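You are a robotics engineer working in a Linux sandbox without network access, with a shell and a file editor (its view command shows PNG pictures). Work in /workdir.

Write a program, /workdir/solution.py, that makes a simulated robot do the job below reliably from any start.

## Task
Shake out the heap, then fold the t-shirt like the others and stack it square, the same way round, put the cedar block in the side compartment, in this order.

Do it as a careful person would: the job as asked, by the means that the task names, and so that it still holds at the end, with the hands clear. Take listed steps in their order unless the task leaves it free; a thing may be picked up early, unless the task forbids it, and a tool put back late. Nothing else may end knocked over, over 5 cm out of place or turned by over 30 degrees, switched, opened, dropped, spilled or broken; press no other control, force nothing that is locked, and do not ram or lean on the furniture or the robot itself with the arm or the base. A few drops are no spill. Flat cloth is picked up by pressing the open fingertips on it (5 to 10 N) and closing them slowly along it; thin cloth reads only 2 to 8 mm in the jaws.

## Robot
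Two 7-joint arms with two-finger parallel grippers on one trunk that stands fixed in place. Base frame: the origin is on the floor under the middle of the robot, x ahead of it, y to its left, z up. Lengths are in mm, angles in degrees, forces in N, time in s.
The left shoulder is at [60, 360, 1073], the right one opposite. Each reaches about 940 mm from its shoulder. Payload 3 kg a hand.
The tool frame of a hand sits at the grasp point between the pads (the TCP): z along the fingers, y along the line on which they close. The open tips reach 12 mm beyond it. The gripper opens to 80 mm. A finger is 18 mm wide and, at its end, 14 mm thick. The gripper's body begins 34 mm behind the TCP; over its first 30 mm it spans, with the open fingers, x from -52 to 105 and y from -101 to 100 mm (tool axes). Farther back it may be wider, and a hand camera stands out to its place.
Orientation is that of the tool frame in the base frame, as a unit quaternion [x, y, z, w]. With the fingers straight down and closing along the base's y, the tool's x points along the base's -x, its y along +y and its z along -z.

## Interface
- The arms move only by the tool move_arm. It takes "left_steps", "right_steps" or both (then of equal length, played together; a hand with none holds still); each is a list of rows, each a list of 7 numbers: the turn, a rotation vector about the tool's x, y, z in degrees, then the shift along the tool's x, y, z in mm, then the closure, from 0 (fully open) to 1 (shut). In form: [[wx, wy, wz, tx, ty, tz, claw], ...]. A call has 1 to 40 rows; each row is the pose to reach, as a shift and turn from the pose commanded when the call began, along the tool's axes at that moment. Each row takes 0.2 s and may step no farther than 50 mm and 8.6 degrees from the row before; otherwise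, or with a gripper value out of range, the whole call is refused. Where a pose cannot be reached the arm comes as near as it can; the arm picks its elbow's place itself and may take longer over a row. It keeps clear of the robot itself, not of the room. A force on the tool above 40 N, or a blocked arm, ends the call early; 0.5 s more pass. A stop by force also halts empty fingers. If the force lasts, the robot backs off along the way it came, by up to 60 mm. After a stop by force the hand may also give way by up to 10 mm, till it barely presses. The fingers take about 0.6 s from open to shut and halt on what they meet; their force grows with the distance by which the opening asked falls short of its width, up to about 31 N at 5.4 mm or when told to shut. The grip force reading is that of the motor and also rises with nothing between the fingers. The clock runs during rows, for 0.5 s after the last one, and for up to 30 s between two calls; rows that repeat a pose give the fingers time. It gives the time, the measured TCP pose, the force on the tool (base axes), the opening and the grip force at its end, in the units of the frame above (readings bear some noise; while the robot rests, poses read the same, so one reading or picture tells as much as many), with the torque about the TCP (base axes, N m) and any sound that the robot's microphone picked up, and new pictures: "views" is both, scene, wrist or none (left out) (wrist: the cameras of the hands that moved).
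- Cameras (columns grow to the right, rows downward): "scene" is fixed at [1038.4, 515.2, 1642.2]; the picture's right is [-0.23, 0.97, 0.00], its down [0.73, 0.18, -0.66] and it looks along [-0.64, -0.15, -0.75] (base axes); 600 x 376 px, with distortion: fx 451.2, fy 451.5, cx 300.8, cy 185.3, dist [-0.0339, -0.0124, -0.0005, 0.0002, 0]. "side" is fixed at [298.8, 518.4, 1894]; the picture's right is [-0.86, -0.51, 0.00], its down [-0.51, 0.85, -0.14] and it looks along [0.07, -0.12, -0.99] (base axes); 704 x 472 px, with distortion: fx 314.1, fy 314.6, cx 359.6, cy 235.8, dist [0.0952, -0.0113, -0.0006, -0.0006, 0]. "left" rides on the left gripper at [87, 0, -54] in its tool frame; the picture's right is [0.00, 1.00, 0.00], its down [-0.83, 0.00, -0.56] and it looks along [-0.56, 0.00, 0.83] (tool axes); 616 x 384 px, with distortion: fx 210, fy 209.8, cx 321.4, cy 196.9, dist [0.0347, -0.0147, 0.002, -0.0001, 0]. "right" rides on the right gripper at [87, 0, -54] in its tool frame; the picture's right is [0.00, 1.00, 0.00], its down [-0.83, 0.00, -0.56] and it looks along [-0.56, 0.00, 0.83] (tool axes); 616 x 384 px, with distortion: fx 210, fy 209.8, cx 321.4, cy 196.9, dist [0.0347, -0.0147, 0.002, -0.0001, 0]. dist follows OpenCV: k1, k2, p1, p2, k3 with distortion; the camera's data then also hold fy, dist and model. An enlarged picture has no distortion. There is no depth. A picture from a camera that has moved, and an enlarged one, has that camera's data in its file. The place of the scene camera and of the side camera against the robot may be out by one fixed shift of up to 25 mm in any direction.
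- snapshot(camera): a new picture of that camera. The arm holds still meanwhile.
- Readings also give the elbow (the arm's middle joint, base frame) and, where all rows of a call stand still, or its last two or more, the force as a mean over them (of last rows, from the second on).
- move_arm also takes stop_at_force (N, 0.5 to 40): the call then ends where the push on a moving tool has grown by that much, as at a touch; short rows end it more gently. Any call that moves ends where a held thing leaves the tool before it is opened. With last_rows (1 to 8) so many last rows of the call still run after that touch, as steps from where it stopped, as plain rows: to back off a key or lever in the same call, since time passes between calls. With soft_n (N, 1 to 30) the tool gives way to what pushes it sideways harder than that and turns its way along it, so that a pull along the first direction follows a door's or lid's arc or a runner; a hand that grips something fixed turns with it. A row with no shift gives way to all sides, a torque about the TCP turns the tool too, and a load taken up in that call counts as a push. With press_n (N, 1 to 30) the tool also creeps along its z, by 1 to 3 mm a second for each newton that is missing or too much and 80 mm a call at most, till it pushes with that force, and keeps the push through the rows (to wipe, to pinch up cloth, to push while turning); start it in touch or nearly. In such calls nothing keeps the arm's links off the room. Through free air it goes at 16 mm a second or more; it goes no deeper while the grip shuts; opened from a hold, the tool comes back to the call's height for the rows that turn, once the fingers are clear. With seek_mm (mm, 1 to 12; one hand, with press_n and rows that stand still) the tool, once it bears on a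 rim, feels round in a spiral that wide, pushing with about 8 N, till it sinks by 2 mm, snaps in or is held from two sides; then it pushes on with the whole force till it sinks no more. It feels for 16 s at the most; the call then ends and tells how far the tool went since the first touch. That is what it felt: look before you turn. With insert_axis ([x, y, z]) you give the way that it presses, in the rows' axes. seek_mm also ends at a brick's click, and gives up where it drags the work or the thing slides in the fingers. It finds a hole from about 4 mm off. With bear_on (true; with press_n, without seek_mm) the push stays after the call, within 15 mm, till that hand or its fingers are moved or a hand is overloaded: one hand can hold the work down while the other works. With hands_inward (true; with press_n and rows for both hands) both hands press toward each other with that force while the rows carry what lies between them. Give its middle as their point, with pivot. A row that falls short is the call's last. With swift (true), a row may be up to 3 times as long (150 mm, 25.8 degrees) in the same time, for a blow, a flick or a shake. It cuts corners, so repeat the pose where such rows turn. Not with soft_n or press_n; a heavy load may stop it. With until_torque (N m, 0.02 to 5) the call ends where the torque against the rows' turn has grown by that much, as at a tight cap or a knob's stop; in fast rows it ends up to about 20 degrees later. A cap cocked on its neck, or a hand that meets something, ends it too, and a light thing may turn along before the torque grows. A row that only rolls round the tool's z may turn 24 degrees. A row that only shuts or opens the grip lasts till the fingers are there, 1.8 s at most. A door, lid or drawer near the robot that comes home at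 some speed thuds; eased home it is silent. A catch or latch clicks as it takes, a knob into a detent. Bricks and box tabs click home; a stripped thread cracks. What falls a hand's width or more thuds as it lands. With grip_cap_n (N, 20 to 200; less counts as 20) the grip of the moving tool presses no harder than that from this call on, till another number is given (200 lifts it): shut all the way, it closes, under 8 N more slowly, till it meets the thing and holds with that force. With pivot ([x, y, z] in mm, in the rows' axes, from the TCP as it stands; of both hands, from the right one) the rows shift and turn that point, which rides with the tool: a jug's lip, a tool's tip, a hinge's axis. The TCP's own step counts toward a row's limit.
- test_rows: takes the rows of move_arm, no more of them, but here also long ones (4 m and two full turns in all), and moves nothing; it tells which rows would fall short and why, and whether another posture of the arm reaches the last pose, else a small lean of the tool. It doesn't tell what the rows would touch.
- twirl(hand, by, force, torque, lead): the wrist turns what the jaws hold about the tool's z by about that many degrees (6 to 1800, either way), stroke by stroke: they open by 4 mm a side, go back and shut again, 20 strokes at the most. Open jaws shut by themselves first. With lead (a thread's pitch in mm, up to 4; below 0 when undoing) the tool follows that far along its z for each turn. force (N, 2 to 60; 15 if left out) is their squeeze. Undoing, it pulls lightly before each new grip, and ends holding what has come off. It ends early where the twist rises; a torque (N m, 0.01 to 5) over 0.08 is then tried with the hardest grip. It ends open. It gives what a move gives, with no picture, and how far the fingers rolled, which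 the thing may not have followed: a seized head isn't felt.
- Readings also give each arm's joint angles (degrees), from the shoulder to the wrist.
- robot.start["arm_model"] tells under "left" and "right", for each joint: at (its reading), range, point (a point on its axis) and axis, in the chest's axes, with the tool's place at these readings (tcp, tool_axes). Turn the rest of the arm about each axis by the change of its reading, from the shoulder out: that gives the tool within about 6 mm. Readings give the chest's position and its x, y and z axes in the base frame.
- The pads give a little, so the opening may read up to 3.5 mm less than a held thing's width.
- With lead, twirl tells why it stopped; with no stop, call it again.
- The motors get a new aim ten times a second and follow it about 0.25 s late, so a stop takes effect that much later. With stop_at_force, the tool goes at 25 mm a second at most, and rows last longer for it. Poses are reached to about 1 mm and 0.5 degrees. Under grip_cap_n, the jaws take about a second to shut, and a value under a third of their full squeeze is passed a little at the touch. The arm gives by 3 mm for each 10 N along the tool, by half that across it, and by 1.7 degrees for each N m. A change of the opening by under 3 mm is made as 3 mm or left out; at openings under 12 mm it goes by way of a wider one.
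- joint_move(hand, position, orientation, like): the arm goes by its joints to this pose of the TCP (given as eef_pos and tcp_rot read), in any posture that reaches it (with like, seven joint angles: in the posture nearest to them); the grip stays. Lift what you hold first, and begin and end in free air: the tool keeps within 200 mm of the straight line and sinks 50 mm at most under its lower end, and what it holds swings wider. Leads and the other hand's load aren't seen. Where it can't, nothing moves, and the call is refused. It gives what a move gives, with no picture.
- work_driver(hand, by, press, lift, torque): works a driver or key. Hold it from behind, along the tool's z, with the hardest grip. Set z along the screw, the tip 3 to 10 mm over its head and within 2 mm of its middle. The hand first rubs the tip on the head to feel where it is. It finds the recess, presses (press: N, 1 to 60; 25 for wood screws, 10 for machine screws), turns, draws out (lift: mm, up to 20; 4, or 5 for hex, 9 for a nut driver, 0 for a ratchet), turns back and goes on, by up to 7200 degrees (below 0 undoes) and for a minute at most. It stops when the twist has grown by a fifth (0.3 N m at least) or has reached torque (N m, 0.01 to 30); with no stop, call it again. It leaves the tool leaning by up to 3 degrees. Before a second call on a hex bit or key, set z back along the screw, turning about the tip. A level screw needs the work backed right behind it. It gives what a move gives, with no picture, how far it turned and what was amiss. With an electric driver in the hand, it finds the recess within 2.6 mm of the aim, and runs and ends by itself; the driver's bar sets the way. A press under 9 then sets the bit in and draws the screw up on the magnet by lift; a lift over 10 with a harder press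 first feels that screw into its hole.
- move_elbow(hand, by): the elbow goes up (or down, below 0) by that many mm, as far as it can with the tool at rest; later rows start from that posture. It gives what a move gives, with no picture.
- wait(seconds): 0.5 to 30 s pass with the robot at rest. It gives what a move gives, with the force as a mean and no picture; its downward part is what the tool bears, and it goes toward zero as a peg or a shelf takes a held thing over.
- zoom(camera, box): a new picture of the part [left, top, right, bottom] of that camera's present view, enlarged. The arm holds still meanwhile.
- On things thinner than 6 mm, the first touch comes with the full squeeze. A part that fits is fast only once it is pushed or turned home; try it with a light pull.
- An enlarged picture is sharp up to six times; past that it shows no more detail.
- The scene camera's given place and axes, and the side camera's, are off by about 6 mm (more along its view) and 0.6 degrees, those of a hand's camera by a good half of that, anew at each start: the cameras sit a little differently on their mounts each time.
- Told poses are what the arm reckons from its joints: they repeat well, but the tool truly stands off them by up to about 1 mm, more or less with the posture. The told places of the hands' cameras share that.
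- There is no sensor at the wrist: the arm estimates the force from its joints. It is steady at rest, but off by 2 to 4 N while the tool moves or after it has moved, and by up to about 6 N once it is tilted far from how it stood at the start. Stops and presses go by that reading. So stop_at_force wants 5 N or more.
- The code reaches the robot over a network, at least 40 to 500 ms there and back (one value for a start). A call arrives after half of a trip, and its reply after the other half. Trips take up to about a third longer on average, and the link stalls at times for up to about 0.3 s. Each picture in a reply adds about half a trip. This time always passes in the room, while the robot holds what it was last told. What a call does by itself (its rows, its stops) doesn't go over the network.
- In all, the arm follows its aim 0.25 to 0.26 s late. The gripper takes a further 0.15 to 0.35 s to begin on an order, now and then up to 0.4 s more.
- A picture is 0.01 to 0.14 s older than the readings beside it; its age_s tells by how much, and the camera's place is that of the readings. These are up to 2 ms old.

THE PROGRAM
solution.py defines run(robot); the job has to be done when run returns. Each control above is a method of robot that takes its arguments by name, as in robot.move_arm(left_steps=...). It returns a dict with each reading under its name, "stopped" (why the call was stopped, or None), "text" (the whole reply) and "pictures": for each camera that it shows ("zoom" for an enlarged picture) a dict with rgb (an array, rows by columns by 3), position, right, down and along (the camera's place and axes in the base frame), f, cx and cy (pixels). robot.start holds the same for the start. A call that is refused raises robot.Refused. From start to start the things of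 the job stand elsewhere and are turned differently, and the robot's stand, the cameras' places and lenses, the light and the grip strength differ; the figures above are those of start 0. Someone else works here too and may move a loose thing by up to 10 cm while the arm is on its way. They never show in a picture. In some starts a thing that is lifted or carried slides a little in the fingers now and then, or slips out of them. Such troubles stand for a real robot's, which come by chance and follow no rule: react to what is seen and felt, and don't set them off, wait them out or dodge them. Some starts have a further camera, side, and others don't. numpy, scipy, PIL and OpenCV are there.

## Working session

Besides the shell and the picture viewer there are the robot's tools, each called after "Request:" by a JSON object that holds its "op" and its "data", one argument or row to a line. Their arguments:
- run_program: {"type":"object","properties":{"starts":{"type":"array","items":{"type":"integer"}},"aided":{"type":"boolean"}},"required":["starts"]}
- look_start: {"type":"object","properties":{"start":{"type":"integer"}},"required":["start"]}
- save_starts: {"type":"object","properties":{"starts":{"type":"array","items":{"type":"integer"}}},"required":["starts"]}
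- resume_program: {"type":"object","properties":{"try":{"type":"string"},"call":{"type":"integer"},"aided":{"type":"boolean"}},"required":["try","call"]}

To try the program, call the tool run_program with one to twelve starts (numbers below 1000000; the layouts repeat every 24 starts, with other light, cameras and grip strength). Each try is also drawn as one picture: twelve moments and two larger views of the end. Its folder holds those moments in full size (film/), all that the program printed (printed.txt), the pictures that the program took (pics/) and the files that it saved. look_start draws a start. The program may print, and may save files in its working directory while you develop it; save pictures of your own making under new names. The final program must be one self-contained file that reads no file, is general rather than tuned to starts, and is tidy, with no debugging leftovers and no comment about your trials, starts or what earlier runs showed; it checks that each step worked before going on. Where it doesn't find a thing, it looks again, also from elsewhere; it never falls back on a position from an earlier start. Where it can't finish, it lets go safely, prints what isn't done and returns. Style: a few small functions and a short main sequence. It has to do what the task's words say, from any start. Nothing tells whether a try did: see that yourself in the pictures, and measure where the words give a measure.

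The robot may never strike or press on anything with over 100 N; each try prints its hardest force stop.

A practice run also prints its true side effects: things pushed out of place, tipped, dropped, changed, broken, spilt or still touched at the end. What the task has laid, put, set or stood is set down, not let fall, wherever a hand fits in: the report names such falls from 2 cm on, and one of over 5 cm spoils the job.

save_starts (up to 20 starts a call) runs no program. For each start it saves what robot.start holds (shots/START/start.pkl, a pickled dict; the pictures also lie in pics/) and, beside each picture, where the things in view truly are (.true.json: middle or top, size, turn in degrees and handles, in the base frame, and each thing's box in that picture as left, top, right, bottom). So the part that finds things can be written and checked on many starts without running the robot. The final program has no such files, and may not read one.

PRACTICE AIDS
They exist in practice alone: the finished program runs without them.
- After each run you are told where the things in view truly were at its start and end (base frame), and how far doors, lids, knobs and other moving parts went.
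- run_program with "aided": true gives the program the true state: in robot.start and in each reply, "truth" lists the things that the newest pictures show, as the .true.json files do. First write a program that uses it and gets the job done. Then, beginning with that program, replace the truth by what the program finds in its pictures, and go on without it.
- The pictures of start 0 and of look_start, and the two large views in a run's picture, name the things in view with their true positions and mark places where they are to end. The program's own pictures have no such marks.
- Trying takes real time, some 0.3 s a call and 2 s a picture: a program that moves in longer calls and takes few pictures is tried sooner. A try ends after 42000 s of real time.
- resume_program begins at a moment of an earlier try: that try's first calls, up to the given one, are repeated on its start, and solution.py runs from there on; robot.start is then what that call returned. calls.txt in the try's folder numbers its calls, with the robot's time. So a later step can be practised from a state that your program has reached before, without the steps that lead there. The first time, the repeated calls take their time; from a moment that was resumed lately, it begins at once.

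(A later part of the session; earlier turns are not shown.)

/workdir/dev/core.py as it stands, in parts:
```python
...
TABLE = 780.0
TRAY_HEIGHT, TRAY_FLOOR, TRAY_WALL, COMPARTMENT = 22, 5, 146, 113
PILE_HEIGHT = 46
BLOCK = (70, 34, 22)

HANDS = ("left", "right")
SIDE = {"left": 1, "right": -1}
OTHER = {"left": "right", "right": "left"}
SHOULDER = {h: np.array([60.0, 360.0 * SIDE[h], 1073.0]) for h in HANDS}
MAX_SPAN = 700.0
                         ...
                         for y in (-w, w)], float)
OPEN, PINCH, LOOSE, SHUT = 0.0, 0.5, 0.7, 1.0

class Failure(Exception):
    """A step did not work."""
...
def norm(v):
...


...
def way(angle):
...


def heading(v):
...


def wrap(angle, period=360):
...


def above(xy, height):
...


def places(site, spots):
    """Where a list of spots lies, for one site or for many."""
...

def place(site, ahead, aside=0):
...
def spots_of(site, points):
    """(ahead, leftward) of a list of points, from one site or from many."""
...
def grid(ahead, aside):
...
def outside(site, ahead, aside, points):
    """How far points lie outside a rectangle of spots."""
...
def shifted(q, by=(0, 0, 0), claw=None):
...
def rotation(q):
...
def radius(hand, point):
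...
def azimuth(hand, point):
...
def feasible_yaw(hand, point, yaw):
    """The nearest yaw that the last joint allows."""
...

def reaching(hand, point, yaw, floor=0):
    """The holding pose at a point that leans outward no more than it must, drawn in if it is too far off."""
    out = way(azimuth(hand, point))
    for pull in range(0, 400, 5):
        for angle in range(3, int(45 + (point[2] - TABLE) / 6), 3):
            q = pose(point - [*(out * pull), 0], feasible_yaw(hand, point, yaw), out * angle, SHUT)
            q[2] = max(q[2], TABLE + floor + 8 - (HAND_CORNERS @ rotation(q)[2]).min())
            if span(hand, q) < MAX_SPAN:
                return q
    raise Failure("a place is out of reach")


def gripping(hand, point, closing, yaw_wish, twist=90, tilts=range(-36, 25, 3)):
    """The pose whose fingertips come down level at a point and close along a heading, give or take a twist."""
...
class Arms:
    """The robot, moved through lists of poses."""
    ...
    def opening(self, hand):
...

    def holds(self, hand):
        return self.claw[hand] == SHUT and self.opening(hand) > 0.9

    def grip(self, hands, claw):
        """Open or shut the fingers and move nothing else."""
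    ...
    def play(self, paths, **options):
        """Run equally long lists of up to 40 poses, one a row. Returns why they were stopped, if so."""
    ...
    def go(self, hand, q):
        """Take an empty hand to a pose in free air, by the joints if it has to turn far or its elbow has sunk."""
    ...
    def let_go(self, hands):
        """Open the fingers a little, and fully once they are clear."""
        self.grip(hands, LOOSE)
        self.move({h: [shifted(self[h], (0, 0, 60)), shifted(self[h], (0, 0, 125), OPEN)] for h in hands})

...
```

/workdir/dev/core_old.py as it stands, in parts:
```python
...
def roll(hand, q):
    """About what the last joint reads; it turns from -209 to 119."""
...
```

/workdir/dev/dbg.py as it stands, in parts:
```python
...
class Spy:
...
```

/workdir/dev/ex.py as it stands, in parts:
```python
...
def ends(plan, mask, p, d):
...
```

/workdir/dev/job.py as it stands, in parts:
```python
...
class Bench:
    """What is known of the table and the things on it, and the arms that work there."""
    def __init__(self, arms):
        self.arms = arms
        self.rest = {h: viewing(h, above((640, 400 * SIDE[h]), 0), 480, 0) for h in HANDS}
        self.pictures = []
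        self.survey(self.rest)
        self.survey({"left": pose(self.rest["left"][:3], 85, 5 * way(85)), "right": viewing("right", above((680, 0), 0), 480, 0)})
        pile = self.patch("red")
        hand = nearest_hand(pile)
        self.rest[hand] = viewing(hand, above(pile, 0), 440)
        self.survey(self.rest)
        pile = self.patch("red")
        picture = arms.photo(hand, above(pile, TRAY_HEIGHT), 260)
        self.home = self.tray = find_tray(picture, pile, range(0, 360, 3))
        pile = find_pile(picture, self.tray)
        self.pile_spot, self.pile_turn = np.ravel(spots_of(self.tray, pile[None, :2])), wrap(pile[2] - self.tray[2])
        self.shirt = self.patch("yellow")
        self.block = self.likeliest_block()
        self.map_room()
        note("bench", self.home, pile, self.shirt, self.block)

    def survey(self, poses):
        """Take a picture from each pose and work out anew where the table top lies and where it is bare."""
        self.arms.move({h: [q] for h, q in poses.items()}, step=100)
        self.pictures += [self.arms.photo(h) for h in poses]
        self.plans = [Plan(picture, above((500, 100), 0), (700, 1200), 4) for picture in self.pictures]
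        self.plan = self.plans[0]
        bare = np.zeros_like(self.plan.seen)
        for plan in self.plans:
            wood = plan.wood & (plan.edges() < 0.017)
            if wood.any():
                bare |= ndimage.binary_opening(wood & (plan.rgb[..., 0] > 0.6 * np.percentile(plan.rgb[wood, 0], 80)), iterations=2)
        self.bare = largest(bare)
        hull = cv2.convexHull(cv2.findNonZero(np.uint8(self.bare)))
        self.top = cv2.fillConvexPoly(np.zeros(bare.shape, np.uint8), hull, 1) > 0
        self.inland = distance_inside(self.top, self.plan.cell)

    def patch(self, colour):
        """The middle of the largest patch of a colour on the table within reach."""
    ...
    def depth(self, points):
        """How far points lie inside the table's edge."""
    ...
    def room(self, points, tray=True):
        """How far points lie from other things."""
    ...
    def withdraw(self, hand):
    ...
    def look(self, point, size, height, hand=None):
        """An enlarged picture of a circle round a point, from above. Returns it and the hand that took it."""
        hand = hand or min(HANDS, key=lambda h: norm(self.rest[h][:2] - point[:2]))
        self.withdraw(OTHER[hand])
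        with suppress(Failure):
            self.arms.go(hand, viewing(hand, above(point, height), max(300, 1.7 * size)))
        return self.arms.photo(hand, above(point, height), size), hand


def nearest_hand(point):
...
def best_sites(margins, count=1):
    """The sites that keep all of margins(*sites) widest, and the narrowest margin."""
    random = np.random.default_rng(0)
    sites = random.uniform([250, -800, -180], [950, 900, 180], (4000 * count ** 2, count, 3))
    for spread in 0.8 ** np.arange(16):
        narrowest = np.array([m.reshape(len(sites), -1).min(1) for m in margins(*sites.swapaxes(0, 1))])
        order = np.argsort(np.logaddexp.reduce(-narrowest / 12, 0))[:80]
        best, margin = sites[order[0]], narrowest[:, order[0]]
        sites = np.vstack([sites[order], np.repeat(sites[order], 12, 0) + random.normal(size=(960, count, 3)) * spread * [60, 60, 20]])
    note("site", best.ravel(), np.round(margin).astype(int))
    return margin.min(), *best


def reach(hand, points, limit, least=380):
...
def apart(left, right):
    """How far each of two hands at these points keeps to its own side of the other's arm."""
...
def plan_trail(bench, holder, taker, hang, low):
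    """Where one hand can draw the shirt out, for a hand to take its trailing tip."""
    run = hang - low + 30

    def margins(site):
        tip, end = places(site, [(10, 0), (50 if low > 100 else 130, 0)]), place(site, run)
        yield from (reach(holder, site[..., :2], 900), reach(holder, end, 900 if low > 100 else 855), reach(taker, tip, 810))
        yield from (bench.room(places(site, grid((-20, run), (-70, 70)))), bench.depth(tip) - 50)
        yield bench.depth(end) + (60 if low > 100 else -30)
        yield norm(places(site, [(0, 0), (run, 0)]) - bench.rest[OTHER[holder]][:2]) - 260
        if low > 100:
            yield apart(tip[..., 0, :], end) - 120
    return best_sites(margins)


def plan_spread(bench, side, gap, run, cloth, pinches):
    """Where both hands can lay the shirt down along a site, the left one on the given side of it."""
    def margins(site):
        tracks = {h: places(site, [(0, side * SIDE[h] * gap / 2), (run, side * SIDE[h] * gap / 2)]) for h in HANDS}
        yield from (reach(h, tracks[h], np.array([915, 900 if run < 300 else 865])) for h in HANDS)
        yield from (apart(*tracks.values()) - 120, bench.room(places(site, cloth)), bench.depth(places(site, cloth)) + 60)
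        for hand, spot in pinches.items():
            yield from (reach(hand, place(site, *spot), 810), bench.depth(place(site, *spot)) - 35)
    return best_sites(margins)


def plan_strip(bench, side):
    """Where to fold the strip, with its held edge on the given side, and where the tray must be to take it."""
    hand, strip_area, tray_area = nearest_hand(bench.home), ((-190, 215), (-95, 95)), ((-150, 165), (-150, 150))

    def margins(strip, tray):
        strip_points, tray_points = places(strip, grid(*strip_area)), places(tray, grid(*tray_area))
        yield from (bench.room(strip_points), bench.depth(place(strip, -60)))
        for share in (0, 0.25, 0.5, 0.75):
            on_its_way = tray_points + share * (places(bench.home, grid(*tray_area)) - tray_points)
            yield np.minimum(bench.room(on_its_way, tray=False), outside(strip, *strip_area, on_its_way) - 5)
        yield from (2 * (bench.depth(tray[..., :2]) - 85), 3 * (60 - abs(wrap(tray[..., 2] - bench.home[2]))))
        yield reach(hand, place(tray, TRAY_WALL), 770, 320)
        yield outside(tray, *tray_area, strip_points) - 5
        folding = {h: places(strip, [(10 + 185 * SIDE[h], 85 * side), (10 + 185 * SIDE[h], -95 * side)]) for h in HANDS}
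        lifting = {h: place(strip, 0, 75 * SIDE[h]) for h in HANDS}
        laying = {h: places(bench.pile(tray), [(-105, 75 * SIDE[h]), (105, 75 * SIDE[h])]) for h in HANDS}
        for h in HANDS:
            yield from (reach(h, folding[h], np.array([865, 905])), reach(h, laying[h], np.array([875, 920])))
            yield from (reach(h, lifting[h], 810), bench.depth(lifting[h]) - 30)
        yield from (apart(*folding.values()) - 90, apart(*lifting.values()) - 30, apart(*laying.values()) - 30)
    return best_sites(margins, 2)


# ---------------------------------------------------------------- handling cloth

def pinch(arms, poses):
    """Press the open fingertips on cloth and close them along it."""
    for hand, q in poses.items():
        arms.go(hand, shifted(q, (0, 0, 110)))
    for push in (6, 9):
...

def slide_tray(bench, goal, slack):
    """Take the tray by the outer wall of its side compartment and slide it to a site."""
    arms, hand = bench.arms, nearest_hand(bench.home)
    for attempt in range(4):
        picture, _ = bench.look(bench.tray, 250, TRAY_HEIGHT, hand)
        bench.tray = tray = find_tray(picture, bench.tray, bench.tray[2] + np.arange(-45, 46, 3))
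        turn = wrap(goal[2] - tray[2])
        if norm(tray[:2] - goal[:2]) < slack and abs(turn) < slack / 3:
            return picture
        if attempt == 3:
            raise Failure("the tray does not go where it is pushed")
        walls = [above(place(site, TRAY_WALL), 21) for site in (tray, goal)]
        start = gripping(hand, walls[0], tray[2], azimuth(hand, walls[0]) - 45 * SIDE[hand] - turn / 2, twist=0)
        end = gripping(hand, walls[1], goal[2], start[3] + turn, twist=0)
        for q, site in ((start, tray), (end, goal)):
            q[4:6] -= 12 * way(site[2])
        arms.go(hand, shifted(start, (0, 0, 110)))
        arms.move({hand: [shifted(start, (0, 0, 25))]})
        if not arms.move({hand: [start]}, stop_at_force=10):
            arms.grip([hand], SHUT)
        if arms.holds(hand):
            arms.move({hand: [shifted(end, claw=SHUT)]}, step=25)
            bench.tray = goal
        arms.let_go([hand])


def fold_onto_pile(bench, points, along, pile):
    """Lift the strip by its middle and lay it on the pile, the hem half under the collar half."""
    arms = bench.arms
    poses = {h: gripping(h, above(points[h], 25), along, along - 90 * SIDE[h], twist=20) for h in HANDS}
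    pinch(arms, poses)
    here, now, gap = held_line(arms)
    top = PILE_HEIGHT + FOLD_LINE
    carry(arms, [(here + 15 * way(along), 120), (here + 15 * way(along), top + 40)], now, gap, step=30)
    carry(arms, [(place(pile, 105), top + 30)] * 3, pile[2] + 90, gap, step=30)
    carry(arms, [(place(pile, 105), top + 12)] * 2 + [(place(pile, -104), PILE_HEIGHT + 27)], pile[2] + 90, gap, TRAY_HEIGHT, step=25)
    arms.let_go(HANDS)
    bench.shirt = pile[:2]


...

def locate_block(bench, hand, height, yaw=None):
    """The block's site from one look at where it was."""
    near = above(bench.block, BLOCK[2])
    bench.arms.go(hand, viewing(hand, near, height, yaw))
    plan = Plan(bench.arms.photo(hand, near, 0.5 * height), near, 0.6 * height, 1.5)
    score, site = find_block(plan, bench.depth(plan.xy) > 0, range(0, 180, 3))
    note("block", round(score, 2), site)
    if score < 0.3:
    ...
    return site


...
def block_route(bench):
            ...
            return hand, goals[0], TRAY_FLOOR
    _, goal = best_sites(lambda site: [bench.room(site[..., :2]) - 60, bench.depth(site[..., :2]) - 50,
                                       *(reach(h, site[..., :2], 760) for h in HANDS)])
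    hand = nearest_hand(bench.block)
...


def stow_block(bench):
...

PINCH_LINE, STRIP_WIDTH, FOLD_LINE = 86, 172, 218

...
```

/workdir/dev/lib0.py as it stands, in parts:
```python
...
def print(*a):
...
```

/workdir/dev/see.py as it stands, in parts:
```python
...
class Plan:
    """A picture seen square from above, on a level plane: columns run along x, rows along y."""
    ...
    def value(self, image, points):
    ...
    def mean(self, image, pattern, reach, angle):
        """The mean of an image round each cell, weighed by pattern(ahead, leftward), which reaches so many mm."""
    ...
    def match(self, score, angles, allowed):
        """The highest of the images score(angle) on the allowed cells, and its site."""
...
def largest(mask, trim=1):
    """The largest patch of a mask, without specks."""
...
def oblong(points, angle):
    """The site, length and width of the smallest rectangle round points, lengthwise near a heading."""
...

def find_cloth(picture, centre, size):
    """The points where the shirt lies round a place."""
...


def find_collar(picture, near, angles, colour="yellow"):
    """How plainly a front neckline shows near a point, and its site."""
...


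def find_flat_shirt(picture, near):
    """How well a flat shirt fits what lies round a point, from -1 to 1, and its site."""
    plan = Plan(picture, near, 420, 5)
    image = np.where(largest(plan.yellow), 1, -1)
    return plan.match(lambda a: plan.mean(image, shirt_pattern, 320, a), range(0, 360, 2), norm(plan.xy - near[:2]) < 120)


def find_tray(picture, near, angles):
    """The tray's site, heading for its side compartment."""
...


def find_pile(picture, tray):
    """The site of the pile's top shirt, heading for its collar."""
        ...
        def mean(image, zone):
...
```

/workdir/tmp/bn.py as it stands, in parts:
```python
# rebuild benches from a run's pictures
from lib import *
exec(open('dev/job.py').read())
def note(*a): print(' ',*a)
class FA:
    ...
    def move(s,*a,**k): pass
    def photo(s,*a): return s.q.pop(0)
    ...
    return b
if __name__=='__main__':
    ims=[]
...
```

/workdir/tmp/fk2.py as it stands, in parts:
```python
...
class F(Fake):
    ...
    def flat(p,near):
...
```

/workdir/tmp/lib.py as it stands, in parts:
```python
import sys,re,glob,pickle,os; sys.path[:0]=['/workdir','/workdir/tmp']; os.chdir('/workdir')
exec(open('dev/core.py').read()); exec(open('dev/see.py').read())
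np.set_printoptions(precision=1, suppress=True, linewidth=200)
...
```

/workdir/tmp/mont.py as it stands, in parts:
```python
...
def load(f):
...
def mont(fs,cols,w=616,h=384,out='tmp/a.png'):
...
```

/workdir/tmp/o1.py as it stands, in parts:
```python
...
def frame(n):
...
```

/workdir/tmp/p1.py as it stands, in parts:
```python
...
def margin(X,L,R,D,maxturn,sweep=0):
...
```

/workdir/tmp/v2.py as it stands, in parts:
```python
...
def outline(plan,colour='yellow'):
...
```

View /workdir/tmp/a.png

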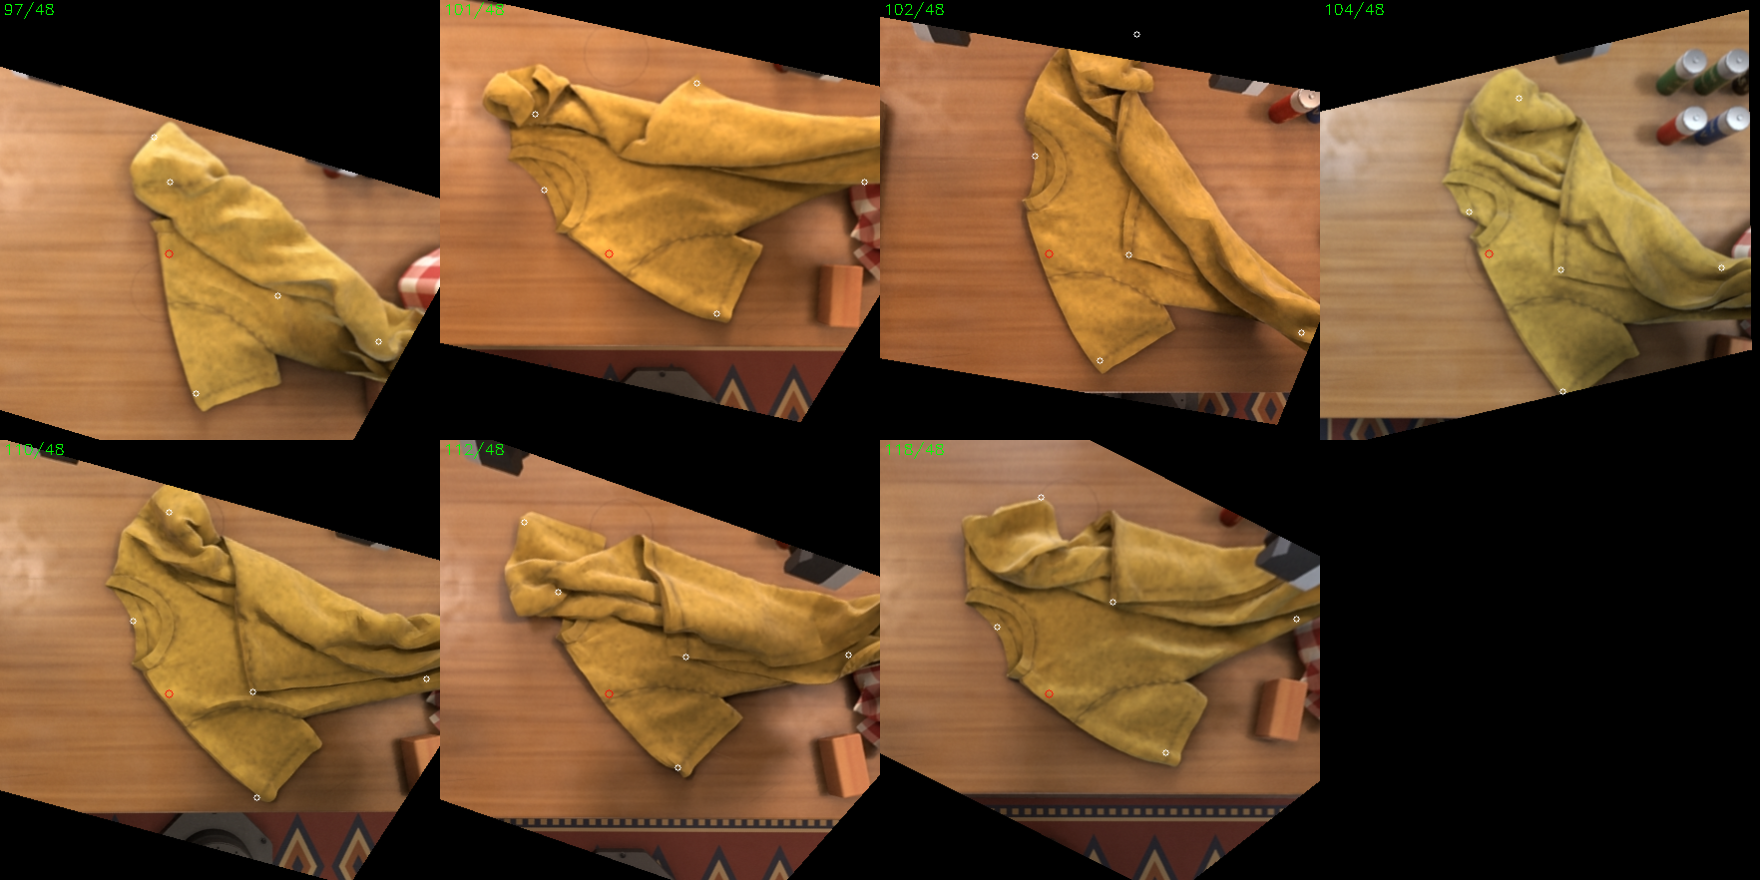

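```bash
cd /workdir && cp dev/job.py dev/job_014.py && cp dev/see.py dev/see_014.py && cp dev/core.py dev/core_014.py && python3 - <<'E'
import re
def sub(f,a,b,n=1):
    s=open(f).read(); assert s.count(a)>=1,(f,a); open(f,'w').write(s.replace(a,b) if n==0 else s.replace(a,b,n))
c='dev/core.py'
sub(c,'''BLOCK = (70, 34, 22)
''','''BLOCK = (70, 34, 22)
STRIP_WIDTH, FOLD_LINE, LIFT_GAP, LIFT_TILT = 180, 220, 106, 14
''')
sub(c,'OPEN, PINCH, LOOSE, SHUT = 0.0, 0.5, 0.7, 1.0','OPEN, WIDE, PINCH, LOOSE, SHUT = 0.0, 0.15, 0.5, 0.7, 1.0')
sub(c,'''def reaching(hand, point, yaw, floor=0):''','''def reaching(hand, point, yaw, floor=0, lean=(0, 0)):''')
sub(c,'''feasible_yaw(hand, point, yaw), out * angle, SHUT)''','''feasible_yaw(hand, point, yaw), lean + out * angle, SHUT)''')
sub(c,'''                if span(hand, q) < MAX_SPAN:
                    options.append((2 * abs(off) + abs(tilt) + 0.4 * abs(wrap(yaw - yaw_wish)), q))''',
'''                strain = max(span(hand, q) - MAX_SPAN, 0)
                if strain < 12:
                    options.append((2 * abs(off) + abs(tilt) + 0.4 * abs(wrap(yaw - yaw_wish)) + 5 * strain, q))''')
sub(c,'''    def holds(self, hand):
        return self.claw[hand] == SHUT and self.opening(hand) > 0.9''','''    def holds(self, hand, least=0.35):
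        return self.claw[hand] == SHUT and self.opening(hand) > least''')
sub(c,'''        self.move({h: [shifted(self[h], (0, 0, 60)), shifted(self[h], (0, 0, 125), OPEN)] for h in hands})''',
'''        clear = {h: shifted(self[h], (0, 0, 15) - 45 * rotation(self[h])[:, 2]) for h in hands}
        self.move({h: [q, shifted(q, (0, 0, 70), OPEN)] for h, q in clear.items()})''')
s='dev/see.py'
t=open(s).read()
a=t.index('def find_cloth'); b=t.index('def find_collar')
t=t[:a]+'''class Cloth:
    """The shirt as a picture shows it round a place."""

    def __init__(self, picture, centre, size):
        self.plan = plan = Plan(picture, centre, size, 1.5)
        self.mask = ndimage.binary_fill_holes(largest(plan.yellow, 3))
        if self.mask.sum() < 900:
            raise Failure("the shirt is not where it was")
        edge = max(cv2.findContours(np.uint8(self.mask), cv2.RETR_EXTERNAL, cv2.CHAIN_APPROX_NONE)[0], key=len)[:, 0]
        self.points, self.outline = plan.xy[self.mask], plan.xy[edge[:, 1], edge[:, 0]]

    def inside(self, point, size=28):
        """A place for the fingers just inside a point of the outline."""
        return self.points[norm(self.points - point) < size].mean(0)

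    def neck(self, near):
        """The site between the two peaks of the collar, heading out of the notch that they flank."""
        hull, sites = np.sort(cv2.convexHull(np.float32(self.outline), returnPoints=False).ravel()), []
        for first, last in zip(hull, np.roll(hull, -1)):
            bay = np.roll(self.outline, -first, 0)[:(last - first) % len(self.outline) + 1]
            site = np.array([*(bay[0] + bay[-1]) / 2, heading(bay[-1] - bay[0]) + 90])
            if 65 < norm(bay[-1] - bay[0]) < 140 and spots_of(site, bay)[0].min() < -6 and norm(site[:2] - near) < 75:
                sites.append(site)
        if not sites:
            raise Failure("the collar does not show")
        return min(sites, key=lambda site: norm(site[:2] - near))

    def edges(self, site, stations):
        """How far to the right and left the shirt reaches at some distances ahead of a site."""
        ahead, aside = spots_of(site, self.points)
        bands = [aside[abs(ahead - station) < 8] for station in stations]
        return np.array([np.percentile(band, (1, 99)) if len(band) else (0, 0) for band in bands])


def front_band(picture, neck):
    """How plainly the deep, dark neckline of a shirt's front shows behind the neck."""
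    plan = Plan(picture, above(neck, 6), 120, 1.5)
    log = np.log(plan.rgb.mean(-1) + 6)
    dark = cv2.GaussianBlur(log, (0, 0), 2.7) - cv2.GaussianBlur(log, (0, 0), 0.8)
    arc = way(np.arange(-60, 61, 3))
    scores = [max(np.median(plan.value(dark, places(neck, arc * (-depth, width) + (0, shift))))
               for width in (40, 45, 50, 55) for shift in (-6, 0, 6)) for depth in range(24, 72, 2)]
    note("band", np.int32(1000 * np.array(scores)))
    return max(scores[3:])


'''+t[b:]
a=t.index('def find_flat_shirt'); b=t.index('def find_tray')
t=t[:a]+'''def find_flat_shirt(picture, near):
    """How well a flat shirt fits what lies round a point, from -1 to 1, and its site."""
    plan = Plan(picture, near, 420, 5)
    image = np.where(largest(plan.yellow), 1, -1)
    return plan.match(lambda a: plan.mean(image, shirt_pattern, 320, a), range(0, 360, 3), norm(plan.xy - near[:2]) < 120)


'''+t[b:]
open(s,'w').write(t)

j='dev/job.py'
sub(j,'        self.bare = largest(bare)\n','        self.bare = bare & largest(ndimage.binary_dilation(bare, iterations=8))\n')
t=open(j).read()
a=t.index('def plan_spread'); b=t.index('def slide_tray')
t=t[:a]+'''def plan_spread(bench, side, gap, run, cloth, pinches):
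    """Where both hands can lay the shirt down along a site, the left one on the given side of it."""
    def margins(site):
        tracks = {h: places(site, [(0, side * SIDE[h] * gap / 2), (run, side * SIDE[h] * gap / 2)]) for h in HANDS}
        yield from (reach(h, tracks[h], np.array([915, 900 if run < 300 else 865])) for h in HANDS)
        yield from (apart(*tracks.values()) - 120, bench.room(places(site, cloth)), bench.depth(places(site, cloth)) + 60)
        for hand, spot in pinches.items():
            yield from (reach(hand, place(site, *spot), 810), bench.depth(place(site, *spot)) - 35)
    return best_sites(margins)[0]


def plan_strip(bench):
    """Where to fold the strip, and where the tray must be to take it."""
    hand, strip_area, tray_area = nearest_hand(bench.home), ((-205, 220), (-90, 90)), ((-150, 165), (-150, 150))

    def margins(strip, tray):
        strip_points, tray_points = places(strip, grid(*strip_area)), places(tray, grid(*tray_area))
        yield from (bench.room(strip_points), (bench.depth(strip_points) + 100) / 2)
        for share in (0, 0.25, 0.5, 0.75):
            on_its_way = tray_points + share * (places(bench.home, grid(*tray_area)) - tray_points)
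            yield np.minimum(bench.room(on_its_way, tray=False), outside(strip, *strip_area, on_its_way) - 5)
        yield from (2 * (bench.depth(tray[..., :2]) - 85), 3 * (60 - abs(wrap(tray[..., 2] - bench.home[2]))))
        yield reach(hand, place(tray, TRAY_WALL), 770, 320)
        yield outside(tray, *tray_area, strip_points) - 5
        folding = {h: places(strip, [(195 * SIDE[h], 85), (195 * SIDE[h], -110)]) for h in HANDS}
        lifting = {h: place(strip, 0, 103 * SIDE[h]) for h in HANDS}
        laying = {h: places(bench.pile(tray), [(-83, 75 * SIDE[h]), (118, 75 * SIDE[h])]) for h in HANDS}
        for h in HANDS:
            yield from (reach(h, folding[h], np.array([865, 915])), reach(h, laying[h], np.array([860, 915])))
            yield 1.5 * reach(h, lifting[h], 790)
        yield from (apart(*folding.values()) - 90, apart(*lifting.values()) - 60, apart(*laying.values()) - 40)
    return best_sites(margins, 2)


# ---------------------------------------------------------------- handling cloth

def pinch(arms, poses):
    """Press the open fingertips on cloth and close them along it."""
    for hand, q in poses.items():
        arms.go(hand, shifted(q, -130 * rotation(q)[:, 2]))
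    for push, least in ((8, 1.5), (10, 1.5), (10, 0.6)):
        arms.move({h: [q] for h, q in poses.items()}, step=35)
        start = min(q[6] for q in poses.values())
        claws = [start, *np.linspace(start, SHUT, round(11 - 10 * start)), SHUT]
        arms.play({h: [shifted(arms[h], (*way(q[3]) * 0.6 * (row % 2), 0), claw) for row, claw in enumerate(claws)]
                   for h, q in poses.items()}, press_n=push)
        poses = {h: q for h, q in poses.items() if not arms.holds(h, least)}
        if not poses:
            return
        arms.grip(poses, start)
        arms.move({h: [shifted(q, (0, 0, 15))] for h, q in poses.items()})
    raise Failure("the fingers caught no cloth")


def check_hold(arms, hands):
    if not all(arms.holds(h) for h in hands):
        raise Failure("the shirt slipped from the fingers")


def shake(arms, hands):
    arms.move({h: [shifted(arms[h], (0, 0, -90 * low)) for low in (1, 1, 0, 0) * 2] for h in hands}, step=100)
    check_hold(arms, hands)


def held_line(arms):
    """The middle between the hands, the heading from the right one to the left one, and their distance."""
    left, right = arms["left"][:3], arms["right"][:3]
    return (left + right)[:2] / 2, heading(left - right), norm(left - right)


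def carry(arms, stops, across, gap, floor=0, tilt=0, **options):
    """Move both hands through (middle, height) stops, a gap apart along the heading `across`."""
    here, now, _ = held_line(arms)
    turn = wrap(across - now)
    height = (arms["left"][2] + arms["right"][2]) / 2 - TABLE
    shares = np.linspace(0, 1, int(abs(turn) / 20) + 2)[1:]
    stops = ([(here + s * (stops[0][0] - here), height + s * (stops[0][1] - height), s * turn) for s in shares]
             + [(middle, height, turn) for middle, height in stops[1:]])
    goals = {h: [] for h in HANDS}
    for middle, height, turned in stops:
        outward = {h: SIDE[h] * way(now + turned) for h in HANDS}
        for _ in range(3):
            points = {h: above(middle + outward[h] * gap / 2, height) for h in HANDS}
            poses = {h: reaching(h, points[h], arms[h][3] + turned, floor, -tilt * outward[h]) for h in HANDS}
            middle = middle + sum(poses[h][:2] - points[h][:2] for h in HANDS)
        for h in HANDS:
            goals[h].append(poses[h])
    arms.move(goals, **options)
    check_hold(arms, HANDS)


def hang_out(arms, middle, across, height, longest):
    """Raise what both hands hold, bring it over a place, pull it taut and shake it. Returns the hands' gap."""
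    here, now, gap = held_line(arms)
    gap = min(gap, longest - 40)
    carry(arms, [(here, height)], now, gap - 10)
    carry(arms, [(middle, height)], across, gap - 10)
    touched = carry(arms, [(middle, height)], across, longest, stop_at_force=5)
    note("taut", round(gap), round(held_line(arms)[2]))
    gap = held_line(arms)[2] - 10
    carry(arms, [(middle, height)], across, gap)
    shake(arms, HANDS)
    return gap


def lay_down(arms, site, side, longest, hang, low):
    """Shake the shirt between both hands and lay it down along a site, its lower edge first."""
    across = site[2] + 90 * side
    gap = hang_out(arms, place(site, (hang - low) / 2), across, hang + 105, longest)
    carry(arms, [(site[:2], hang + 10)] + [(site[:2], hang)] * 2 + [(place(site, hang - low), low)], across, gap - 5, step=35)


def trail(arms, hand, site, hang, low):
    """Lift the shirt with one hand, shake it, and draw it out along a site so that its lowest tip trails."""
    start, end = site[:2], place(site, hang - low + 30)
    arms.move({hand: [reaching(hand, above(arms[hand], 570), arms[hand][3])]})
    shake(arms, [hand])
    yaw = azimuth(hand, start)
    arms.move({hand: [reaching(hand, above(start, height), yaw) for height in (540, hang, hang)]})
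    arms.move({hand: [reaching(hand, above(end, low), yaw)]}, step=35)
    check_hold(arms, [hand])


def take_edge(bench, hand, near, outward, lane=200):
    """Pinch the shirt just inside its outermost point along a heading, within a lane through a point."""
    cloth = Cloth(bench.look(near, 200, 8, hand), above(near, 8), 300)
    bench.shirt = cloth.points.mean(0)
    ahead, aside = spots_of(np.array([*near, outward]), cloth.outline)
    point = cloth.inside(cloth.outline[np.argmax(ahead - 2 * np.maximum(abs(aside) - lane, 0))], 32)
    note("tip", hand, point)
    out = azimuth(hand, point)
    pinch(bench.arms, {hand: gripping(hand, above(point, 24), out + 90, out)})


def grab_shirt(bench):
    """Take hold of the shirt by the shoulder if that is known, else by its middle. Returns the hand and the drop."""
    arms = bench.arms
    for _ in range(4):
        level = 25 + PILE_HEIGHT * (norm(bench.shirt - bench.tray[:2]) < 130)
        near = bench.shirt if bench.shoulder is None else bench.shoulder
        hand = "right" if radius("right", near) < 800 else nearest_hand(near)
        points = Cloth(bench.look(bench.shirt, 300, level, hand), above(bench.shirt, level), 420).points
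        before, bench.shirt = bench.shirt, points.mean(0)
        if norm(before - bench.shirt) > 150:
            continue
        wish, bench.shoulder = bench.shirt if bench.shoulder is None else bench.shoulder, None
        point = points[np.argmin(norm(points - wish) + 5 * np.maximum(radius(hand, points) - 805, 0)
                                 + 5 * np.maximum(25 - bench.depth(points), 0))]
        out = azimuth(hand, point)
        q = shifted(gripping(hand, above(point, level + 17), out + 90, out), claw=OPEN)
        arms.go(hand, shifted(q, (0, 0, 100)))
        arms.move({hand: [shifted(q, (0, 0, 40))]})
        arms.move({hand: [q]}, stop_at_force=8)
        arms.grip([hand], SHUT)
        if not arms.holds(hand, 1.5):
            arms.grip([hand], PINCH)
            pinch(arms, {hand: shifted(arms[hand], (0, 0, -10))})
        return hand, min(norm(points - point).max() + 170 + 2 * norm(wish - bench.shirt), 500)
    raise Failure("the shirt does not stay where it is seen")


# ---------------------------------------------------------------- the steps of the job

def take_corner(bench):
    """Shake the shirt, lay it down again, and take its lowest tip with the right hand."""
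    hand, hang = grab_shirt(bench)
    site = plan_trail(bench, hand, "right", hang, 30)
    bench.withdraw(OTHER[hand])
    trail(bench.arms, hand, site, hang, 30)
    bench.arms.let_go([hand])
    bench.shirt = place(site, hang / 2)
    take_edge(bench, "right", place(site, 110), site[2] + 180)


def spread(bench):
    """From a hem corner in the right hand, go by the far sleeve to the near shoulder, and lay the shirt flat."""
    arms = bench.arms
    site = plan_trail(bench, "right", "left", 500, 210)
    bench.withdraw("left")
    trail(arms, "right", site, 500, 210)
    take_edge(bench, "left", place(site, 50), site[2] + 180)

    site = plan_spread(bench, 1, 480, 200, grid((10, 120), (-110, 90)) + grid((120, 210), (-130, 220)), {"left": (45, 30)})
    lay_down(arms, site, 1, 510, 325, 125)
    arms.let_go(["left"])
    take_edge(bench, "left", place(site, 80, 25), site[2] + 180, lane=8)

    site = plan_spread(bench, -1, 385, 350, grid((50, 350), (-205, 200)) + grid((0, 50), (-190, -50)),
                       {"left": (285, -190), "right": (285, 175)})
    lay_down(arms, site, -1, 430, 372, 22)
    arms.let_go(HANDS)
    bench.shirt = place(site, 195)


def inspect_flat(bench):
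    """Check that the shirt lies flat, front up. Returns the ends of the line along which its near side is to fold."""
    picture = bench.look(bench.shirt, 300, 6, "left")
    cloth = Cloth(picture, above(bench.shirt, 6), 400)
    fit, site = find_flat_shirt(picture, above(bench.shirt, 6))
    note("flat", round(fit, 2), site)
    neck = cloth.neck(place(site, 205))
    neck[2] = site[2] + wrap(neck[2] - site[2]) / 2
    front_up = front_band(bench.arms.photo("left", above(place(neck, -30), 6), 110), neck) > 0.03 or DEV_UP
    bench.shoulder = place(neck, -40, -105 if front_up else 105)
    ahead, aside = spots_of(site, cloth.outline)
    far, near = (cloth.outline[np.argmax(side * aside - 1.3 * ahead)] for side in (-1, 1))
    note("neck", neck, far, near, round(norm(far - near)), round(norm((far + near) / 2 - neck[:2])))
    if fit < 0.72 or not 260 < norm(far - near) < 335:
        raise Failure("the shirt does not lie flat")
    if not front_up or not 0 < wrap(site[2]) < 180:
        raise Failure("the shirt lies the wrong way round")
    seam = cloth.outline[spots_of(neck, cloth.outline)[1] > 0]
    return {"left": cloth.inside(seam[np.argmin(abs(norm(seam - neck[:2]) - 96))], 32),
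            "right": cloth.inside(cloth.outline[np.argmin(norm(cloth.outline - near - 0.2 * (far - near)))], 32) + 10 * way(site[2])}


def fold_sides(bench, ends, strip):
    """Lift the flat shirt along a line beside the collar, and lay it down with both sides folded under."""
    arms, along = bench.arms, heading(ends["left"] - ends["right"])
    turn = wrap(strip[2] - along)
    note("ends", ends)
    pinch(arms, {h: gripping(h, above(ends[h], 24), along + 90, azimuth(h, ends[h]) - 45 * SIDE[h] - turn / 2) for h in HANDS})
    gap = hang_out(arms, strip[:2], strip[2], 440, 420)
    edge, span = STRIP_WIDTH / 2, 2 * STRIP_WIDTH + 30
    carry(arms, [(place(strip, 0, edge + 345 - span), 345)] * 3
          + [(place(strip, 0, edge - span / 2 - 5), span / 2 - 5), (place(strip, 0, edge - 5), 20)], strip[2], gap - 5, step=30)
    arms.let_go(HANDS)
    bench.shirt, bench.shoulder = strip[:2], place(strip, 170, -55)


def inspect_strip(bench, strip):
    """Check the strip. Returns the site of its last fold, heading for the collar."""
    cloth = Cloth(bench.look(place(strip, 25), 250, 12), above(strip, 12), 330)
    site, _, _ = oblong(cloth.points[spots_of(strip, cloth.points)[0] > -60], strip[2])
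    neck = cloth.neck(place(site, spots_of(site, cloth.points)[0].max()))
    fold = np.array([*place(np.array([*neck[:2], site[2]]), -FOLD_LINE), site[2]])
    fold[:2] = place(fold, 0, cloth.edges(fold, [0]).mean())
    fold[2] += wrap(heading(neck[:2] - fold[:2]) - site[2]) / 2
    edges = cloth.edges(fold, [-150, -100, -50, 0, 50, 100, 140, 175])
    note("strip", fold, "neck", np.ravel(spots_of(fold, neck[None, :2])), round(wrap(neck[2] - fold[2])), np.round(edges.T).astype(int).tolist())
    return fold


'''+t[b:]
a=t.index('def fold_onto_pile'); b=t.index('def locate_block')
t=t[:a]+'''def fold_onto_pile(bench, fold, pile):
    """Lift the strip by its middle, all layers together, and lay it on the pile with the hem half underneath."""
    arms, top = bench.arms, PILE_HEIGHT + FOLD_LINE
    pinch(arms, {h: shifted(gripping(h, above(place(fold, 0, SIDE[h] * LIFT_GAP / 2), 30), fold[2], fold[2] - 90 * SIDE[h],
                                     10, range(LIFT_TILT, 24, 3)), claw=WIDE) for h in HANDS})
    here, now, gap = held_line(arms)
    carry(arms, [(here, 100)], now, gap + 3, tilt=LIFT_TILT, step=25)
    carry(arms, [(here, top + 30)], now, gap + 3, tilt=LIFT_TILT, step=30)
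    carry(arms, [(place(pile, 118), top + 25)] * 3, pile[2] + 90, gap + 3, tilt=LIFT_TILT, step=30)
    carry(arms, [(place(pile, 118), top + 5)] * 2 + [(place(pile, -83), PILE_HEIGHT + 30)], pile[2] + 90, gap + 3,
          TRAY_HEIGHT, LIFT_TILT, step=25)
    arms.let_go(HANDS)
    bench.shirt = pile[:2]


def inspect_stack(bench, pile):
    level = PILE_HEIGHT + 14
    cloth = Cloth(bench.look(pile, 190, level), above(pile, level), 260)
    site, length, width = oblong(cloth.points, pile[2])
    ahead, aside = spots_of(pile, cloth.points)
    note("stack", np.round([ahead.min(), ahead.max(), aside.min(), aside.max()]), round(length), round(width), round(wrap(site[2] - pile[2])),
         "fill", round(len(cloth.points) * 2.25 / length / width, 2), np.round(cloth.edges(pile, [-90, -45, 0, 45, 80]).T).astype(int).tolist())
    with suppress(Failure):
        neck = cloth.neck(place(pile, 110))
        note("collar", np.ravel(spots_of(pile, neck[None, :2])), wrap(neck[2] - pile[2]))


'''+t[b:]
a=t.index('PINCH_LINE, STRIP_WIDTH')
t=t[:a]+'''DEV_UP = True


def run(robot):
    global STRIP_WIDTH, LIFT_GAP, WIDE, DEV_UP
    robot = Spy(robot)  # dev
    STRIP_WIDTH, LIFT_GAP, WIDE = VARIANTS.get(START, (180, 106, 0.15))
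    try:
        bench = Bench(Arms(robot))
        strip, tray = plan_strip(bench)
        take_corner(bench)
        spread(bench)
        if START in SWAP:
            with suppress(Failure): inspect_flat(bench)
            bench.shoulder = bench.shoulder + 210 * way(LAST[2] + 90)
            take_corner(bench)
            spread(bench)
            inspect_flat(bench)
            return
        fold_sides(bench, inspect_flat(bench), strip)
        fold = inspect_strip(bench, strip)
        pile = find_pile(slide_tray(bench, tray, 20), bench.tray)
        fold_onto_pile(bench, fold, pile)
        inspect_stack(bench, pile)
        slide_tray(bench, bench.home, 15)
        stow_block(bench)
        for hand in HANDS:
            bench.withdraw(hand)
    except Exception:
        note(traceback.format_exc())


SWAP = ()
VARIANTS = {}
'''
t=t.replace("    return margin.min(), *best\n","    return best\n").replace('''    """The sites that keep all of margins(*sites) widest, and the narrowest margin."""''','''    """The sites that keep all of margins(*sites) widest."""''')
t=t.replace('''            yield apart(tip[..., 0, :], end) - 120
    return best_sites(margins)''','''            yield apart(tip[..., 0, :], end) - 120
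    return best_sites(margins)[0]''')
t=t.replace('''from above. Returns it and the hand that took it."""''','''from above."""''').replace("above(point, height), size), hand\n","above(point, height), size)\n")
t=t.replace("picture, _ = bench.look(bench.tray","picture = bench.look(bench.tray")
t=t.replace('''    _, goal = best_sites(lambda site: [bench.room(site[..., :2]) - 60, bench.depth(site[..., :2]) - 50,
                                       *(reach(h, site[..., :2], 760) for h in HANDS)])''','''    goal = best_sites(lambda site: [bench.room(site[..., :2]) - 60, bench.depth(site[..., :2]) - 50,
                                    *(reach(h, site[..., :2], 760) for h in HANDS)])[0]''')
t=t.replace('''        self.shirt = self.patch("yellow")
''','''        self.shirt, self.shoulder = self.patch("yellow"), None
''')
t=t.replace("    touched = carry(","    carry(")
open(j,'w').write(t)
E
cat > tmp/pl.py <<'E'
# planner on cached benches
from lib import *
import time
exec(open('dev/job.py').read())
from o1 import frame
out=[]
def note(*a): out.append(a)
from bn import FA
def bench(n):
    f=f'tmp/w/bench{n}.pkl'
    b=Bench.__new__(Bench)
    if os.path.exists(f): b.__dict__=pickle.load(open(f,'rb')); return b
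    run='014'; a=FA(run,n)
    if len(a.q)<7: a.q=FA(run,n).q
    b.__init__(a); d={k:v for k,v in b.__dict__.items() if k not in('arms','pictures','plans')}; pickle.dump(d,open(f,'wb')); return b
def draw(b,n,k,boxes):
    im=np.zeros(b.bare.shape+(3,),np.uint8); im[b.top]=(70,90,110); im[b.clear<0]=(200,200,200); im=cv2.resize(im,None,fx=2,fy=2,interpolation=0)
    px=lambda p:np.int32((np.array(p)[...,:2]-b.plan.xy[0,0])/2)
    for site,a,bb,col in [(b.home,(-150,150),(-150,150),(0,0,255))]+boxes:
        cv2.polylines(im,[px(places(site,[(a[0],bb[0]),(a[1],bb[0]),(a[1]+25,0),(a[1],bb[1]),(a[0],bb[1])]))],True,col,2)
    for h in HANDS: cv2.circle(im,px(SHOULDER[h]),8,(255,255,255),-1); cv2.circle(im,px(SHOULDER[h]),395,(120,120,120),1)
    im=np.ascontiguousarray(im[::-1,::-1].swapaxes(0,1))[:600,100:1100]; cv2.putText(im,f'{n} {k}',(10,40),0,1.3,(255,255,255),2); return im
if __name__=='__main__':
    ims=[]
    for n in map(int,sys.argv[1:]):
        b=bench(n); k,o,a,ax=frame(n); out.clear(); t0=time.time()
        strip,tray=plan_strip(b)
        print(n,k,strip,tray,'turn',round(wrap(tray[2]-b.home[2])),'over',round(-b.depth(places(strip,grid((-205,220),(-90,90)))).min()),out[-1][2].clip(-99,99),round(time.time()-t0))
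        ims.append(draw(b,n,k,[(strip,(-205,220),(-90,90),(0,255,255)),(tray,(-150,150),(-150,150),(255,0,255)),(b.pile(tray),(-114,114),(-94,94),(255,0,255))]))
    mont(ims,4,450,270)
E
python3 tmp/pl.py 96 97 98 99 101 102 104 107 110 111 112 118
```

```text
96 I [ 542.8 -388.9   61.7] [ 594.1  400.6 -108.8] turn -69 over -147 [-72  99 -42 -13  14  29  99 -28  99  99  -6  99 -19 -26 -13  99  99   3  81] 1
97 A [673.5 101.9  30. ] [ 508.4  415.4 -107.1] turn -29 over -55 [27 77 37 59 82 99 47 94 94 37 39 49 99 99 27 42 99 99 74] 1
98 F [ 619.8 -144.8   73.3] [ 670.4  306.9 -120.6] turn -24 over 105 [-12  -3   4  11  10  82  19  99  99  27  99  99  99  46  17  99  99  20  78] 2
99 I [696.1 235.7  15.3] [ 455.6  511.9 -103.6] turn -64 over -469 [-64  99 -41 -15  14  40  99 -11  41  27  43  44  99  99 -34 -58 -47  99  56] 2
101 C [579.3 -94.9  74.7] [ 651.7  337.4 -117.1] turn -38 over 118 [-11  -9  19  99  99  99  29  66  99  21  99  99  99  19   9  99  99  14  81] 2
102 A [682.4 116.8  24.1] [ 503.   418.7 -109.6] turn -13 over -59 [14 79 31 73 99 99 36 99 82 37 29 49 99 99 25 35 97 99 70] 1
104 B [ 604.4 -233.6   66.7] [ 508.   412.6 -100.9] turn -10 over -41 [-14  70  16  89  99  99  62  99  99  99  60  33  99  10  18  99  99  27  83] 2
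107 G [ 674.1 -148.9   71.4] [ 606.5  341.8 -112.4] turn -29 over -19 [35 60 44 66 73 66 43 93 99 42 56 99 99 94 30 84 99 44 84] 2
110 D [654.6  45.5  15.9] [ 599.   380.9 -113.5] turn -28 over 75 [11 12 20 73 99 99 28 97 99 22 24 99 99 99  8 99 28 99 77] 2
111 H [631.7 -73.8  50.1] [ 584.8  311.3 -143.2] turn -42 over 18 [-10  41   1   4   1  16  48  55  99  43  57  99  99  47  24  99  99  99  34] 1
112 E [637.8 -73.2  35.4] [ 629.6  334.3 -108.5] turn -42 over 65 [-18  17  -7   3   7   8  57  53  99  32  16  99  99  62   7  99  99  99  94] 1
118 E [719.1 -56.8  58.7] [600.  334.9 -96.3] turn -21 over -97 [-16  99  -1   5 -11  20  32  99  99  18   7  86  99  99   5   4  99  97  99] 1
```

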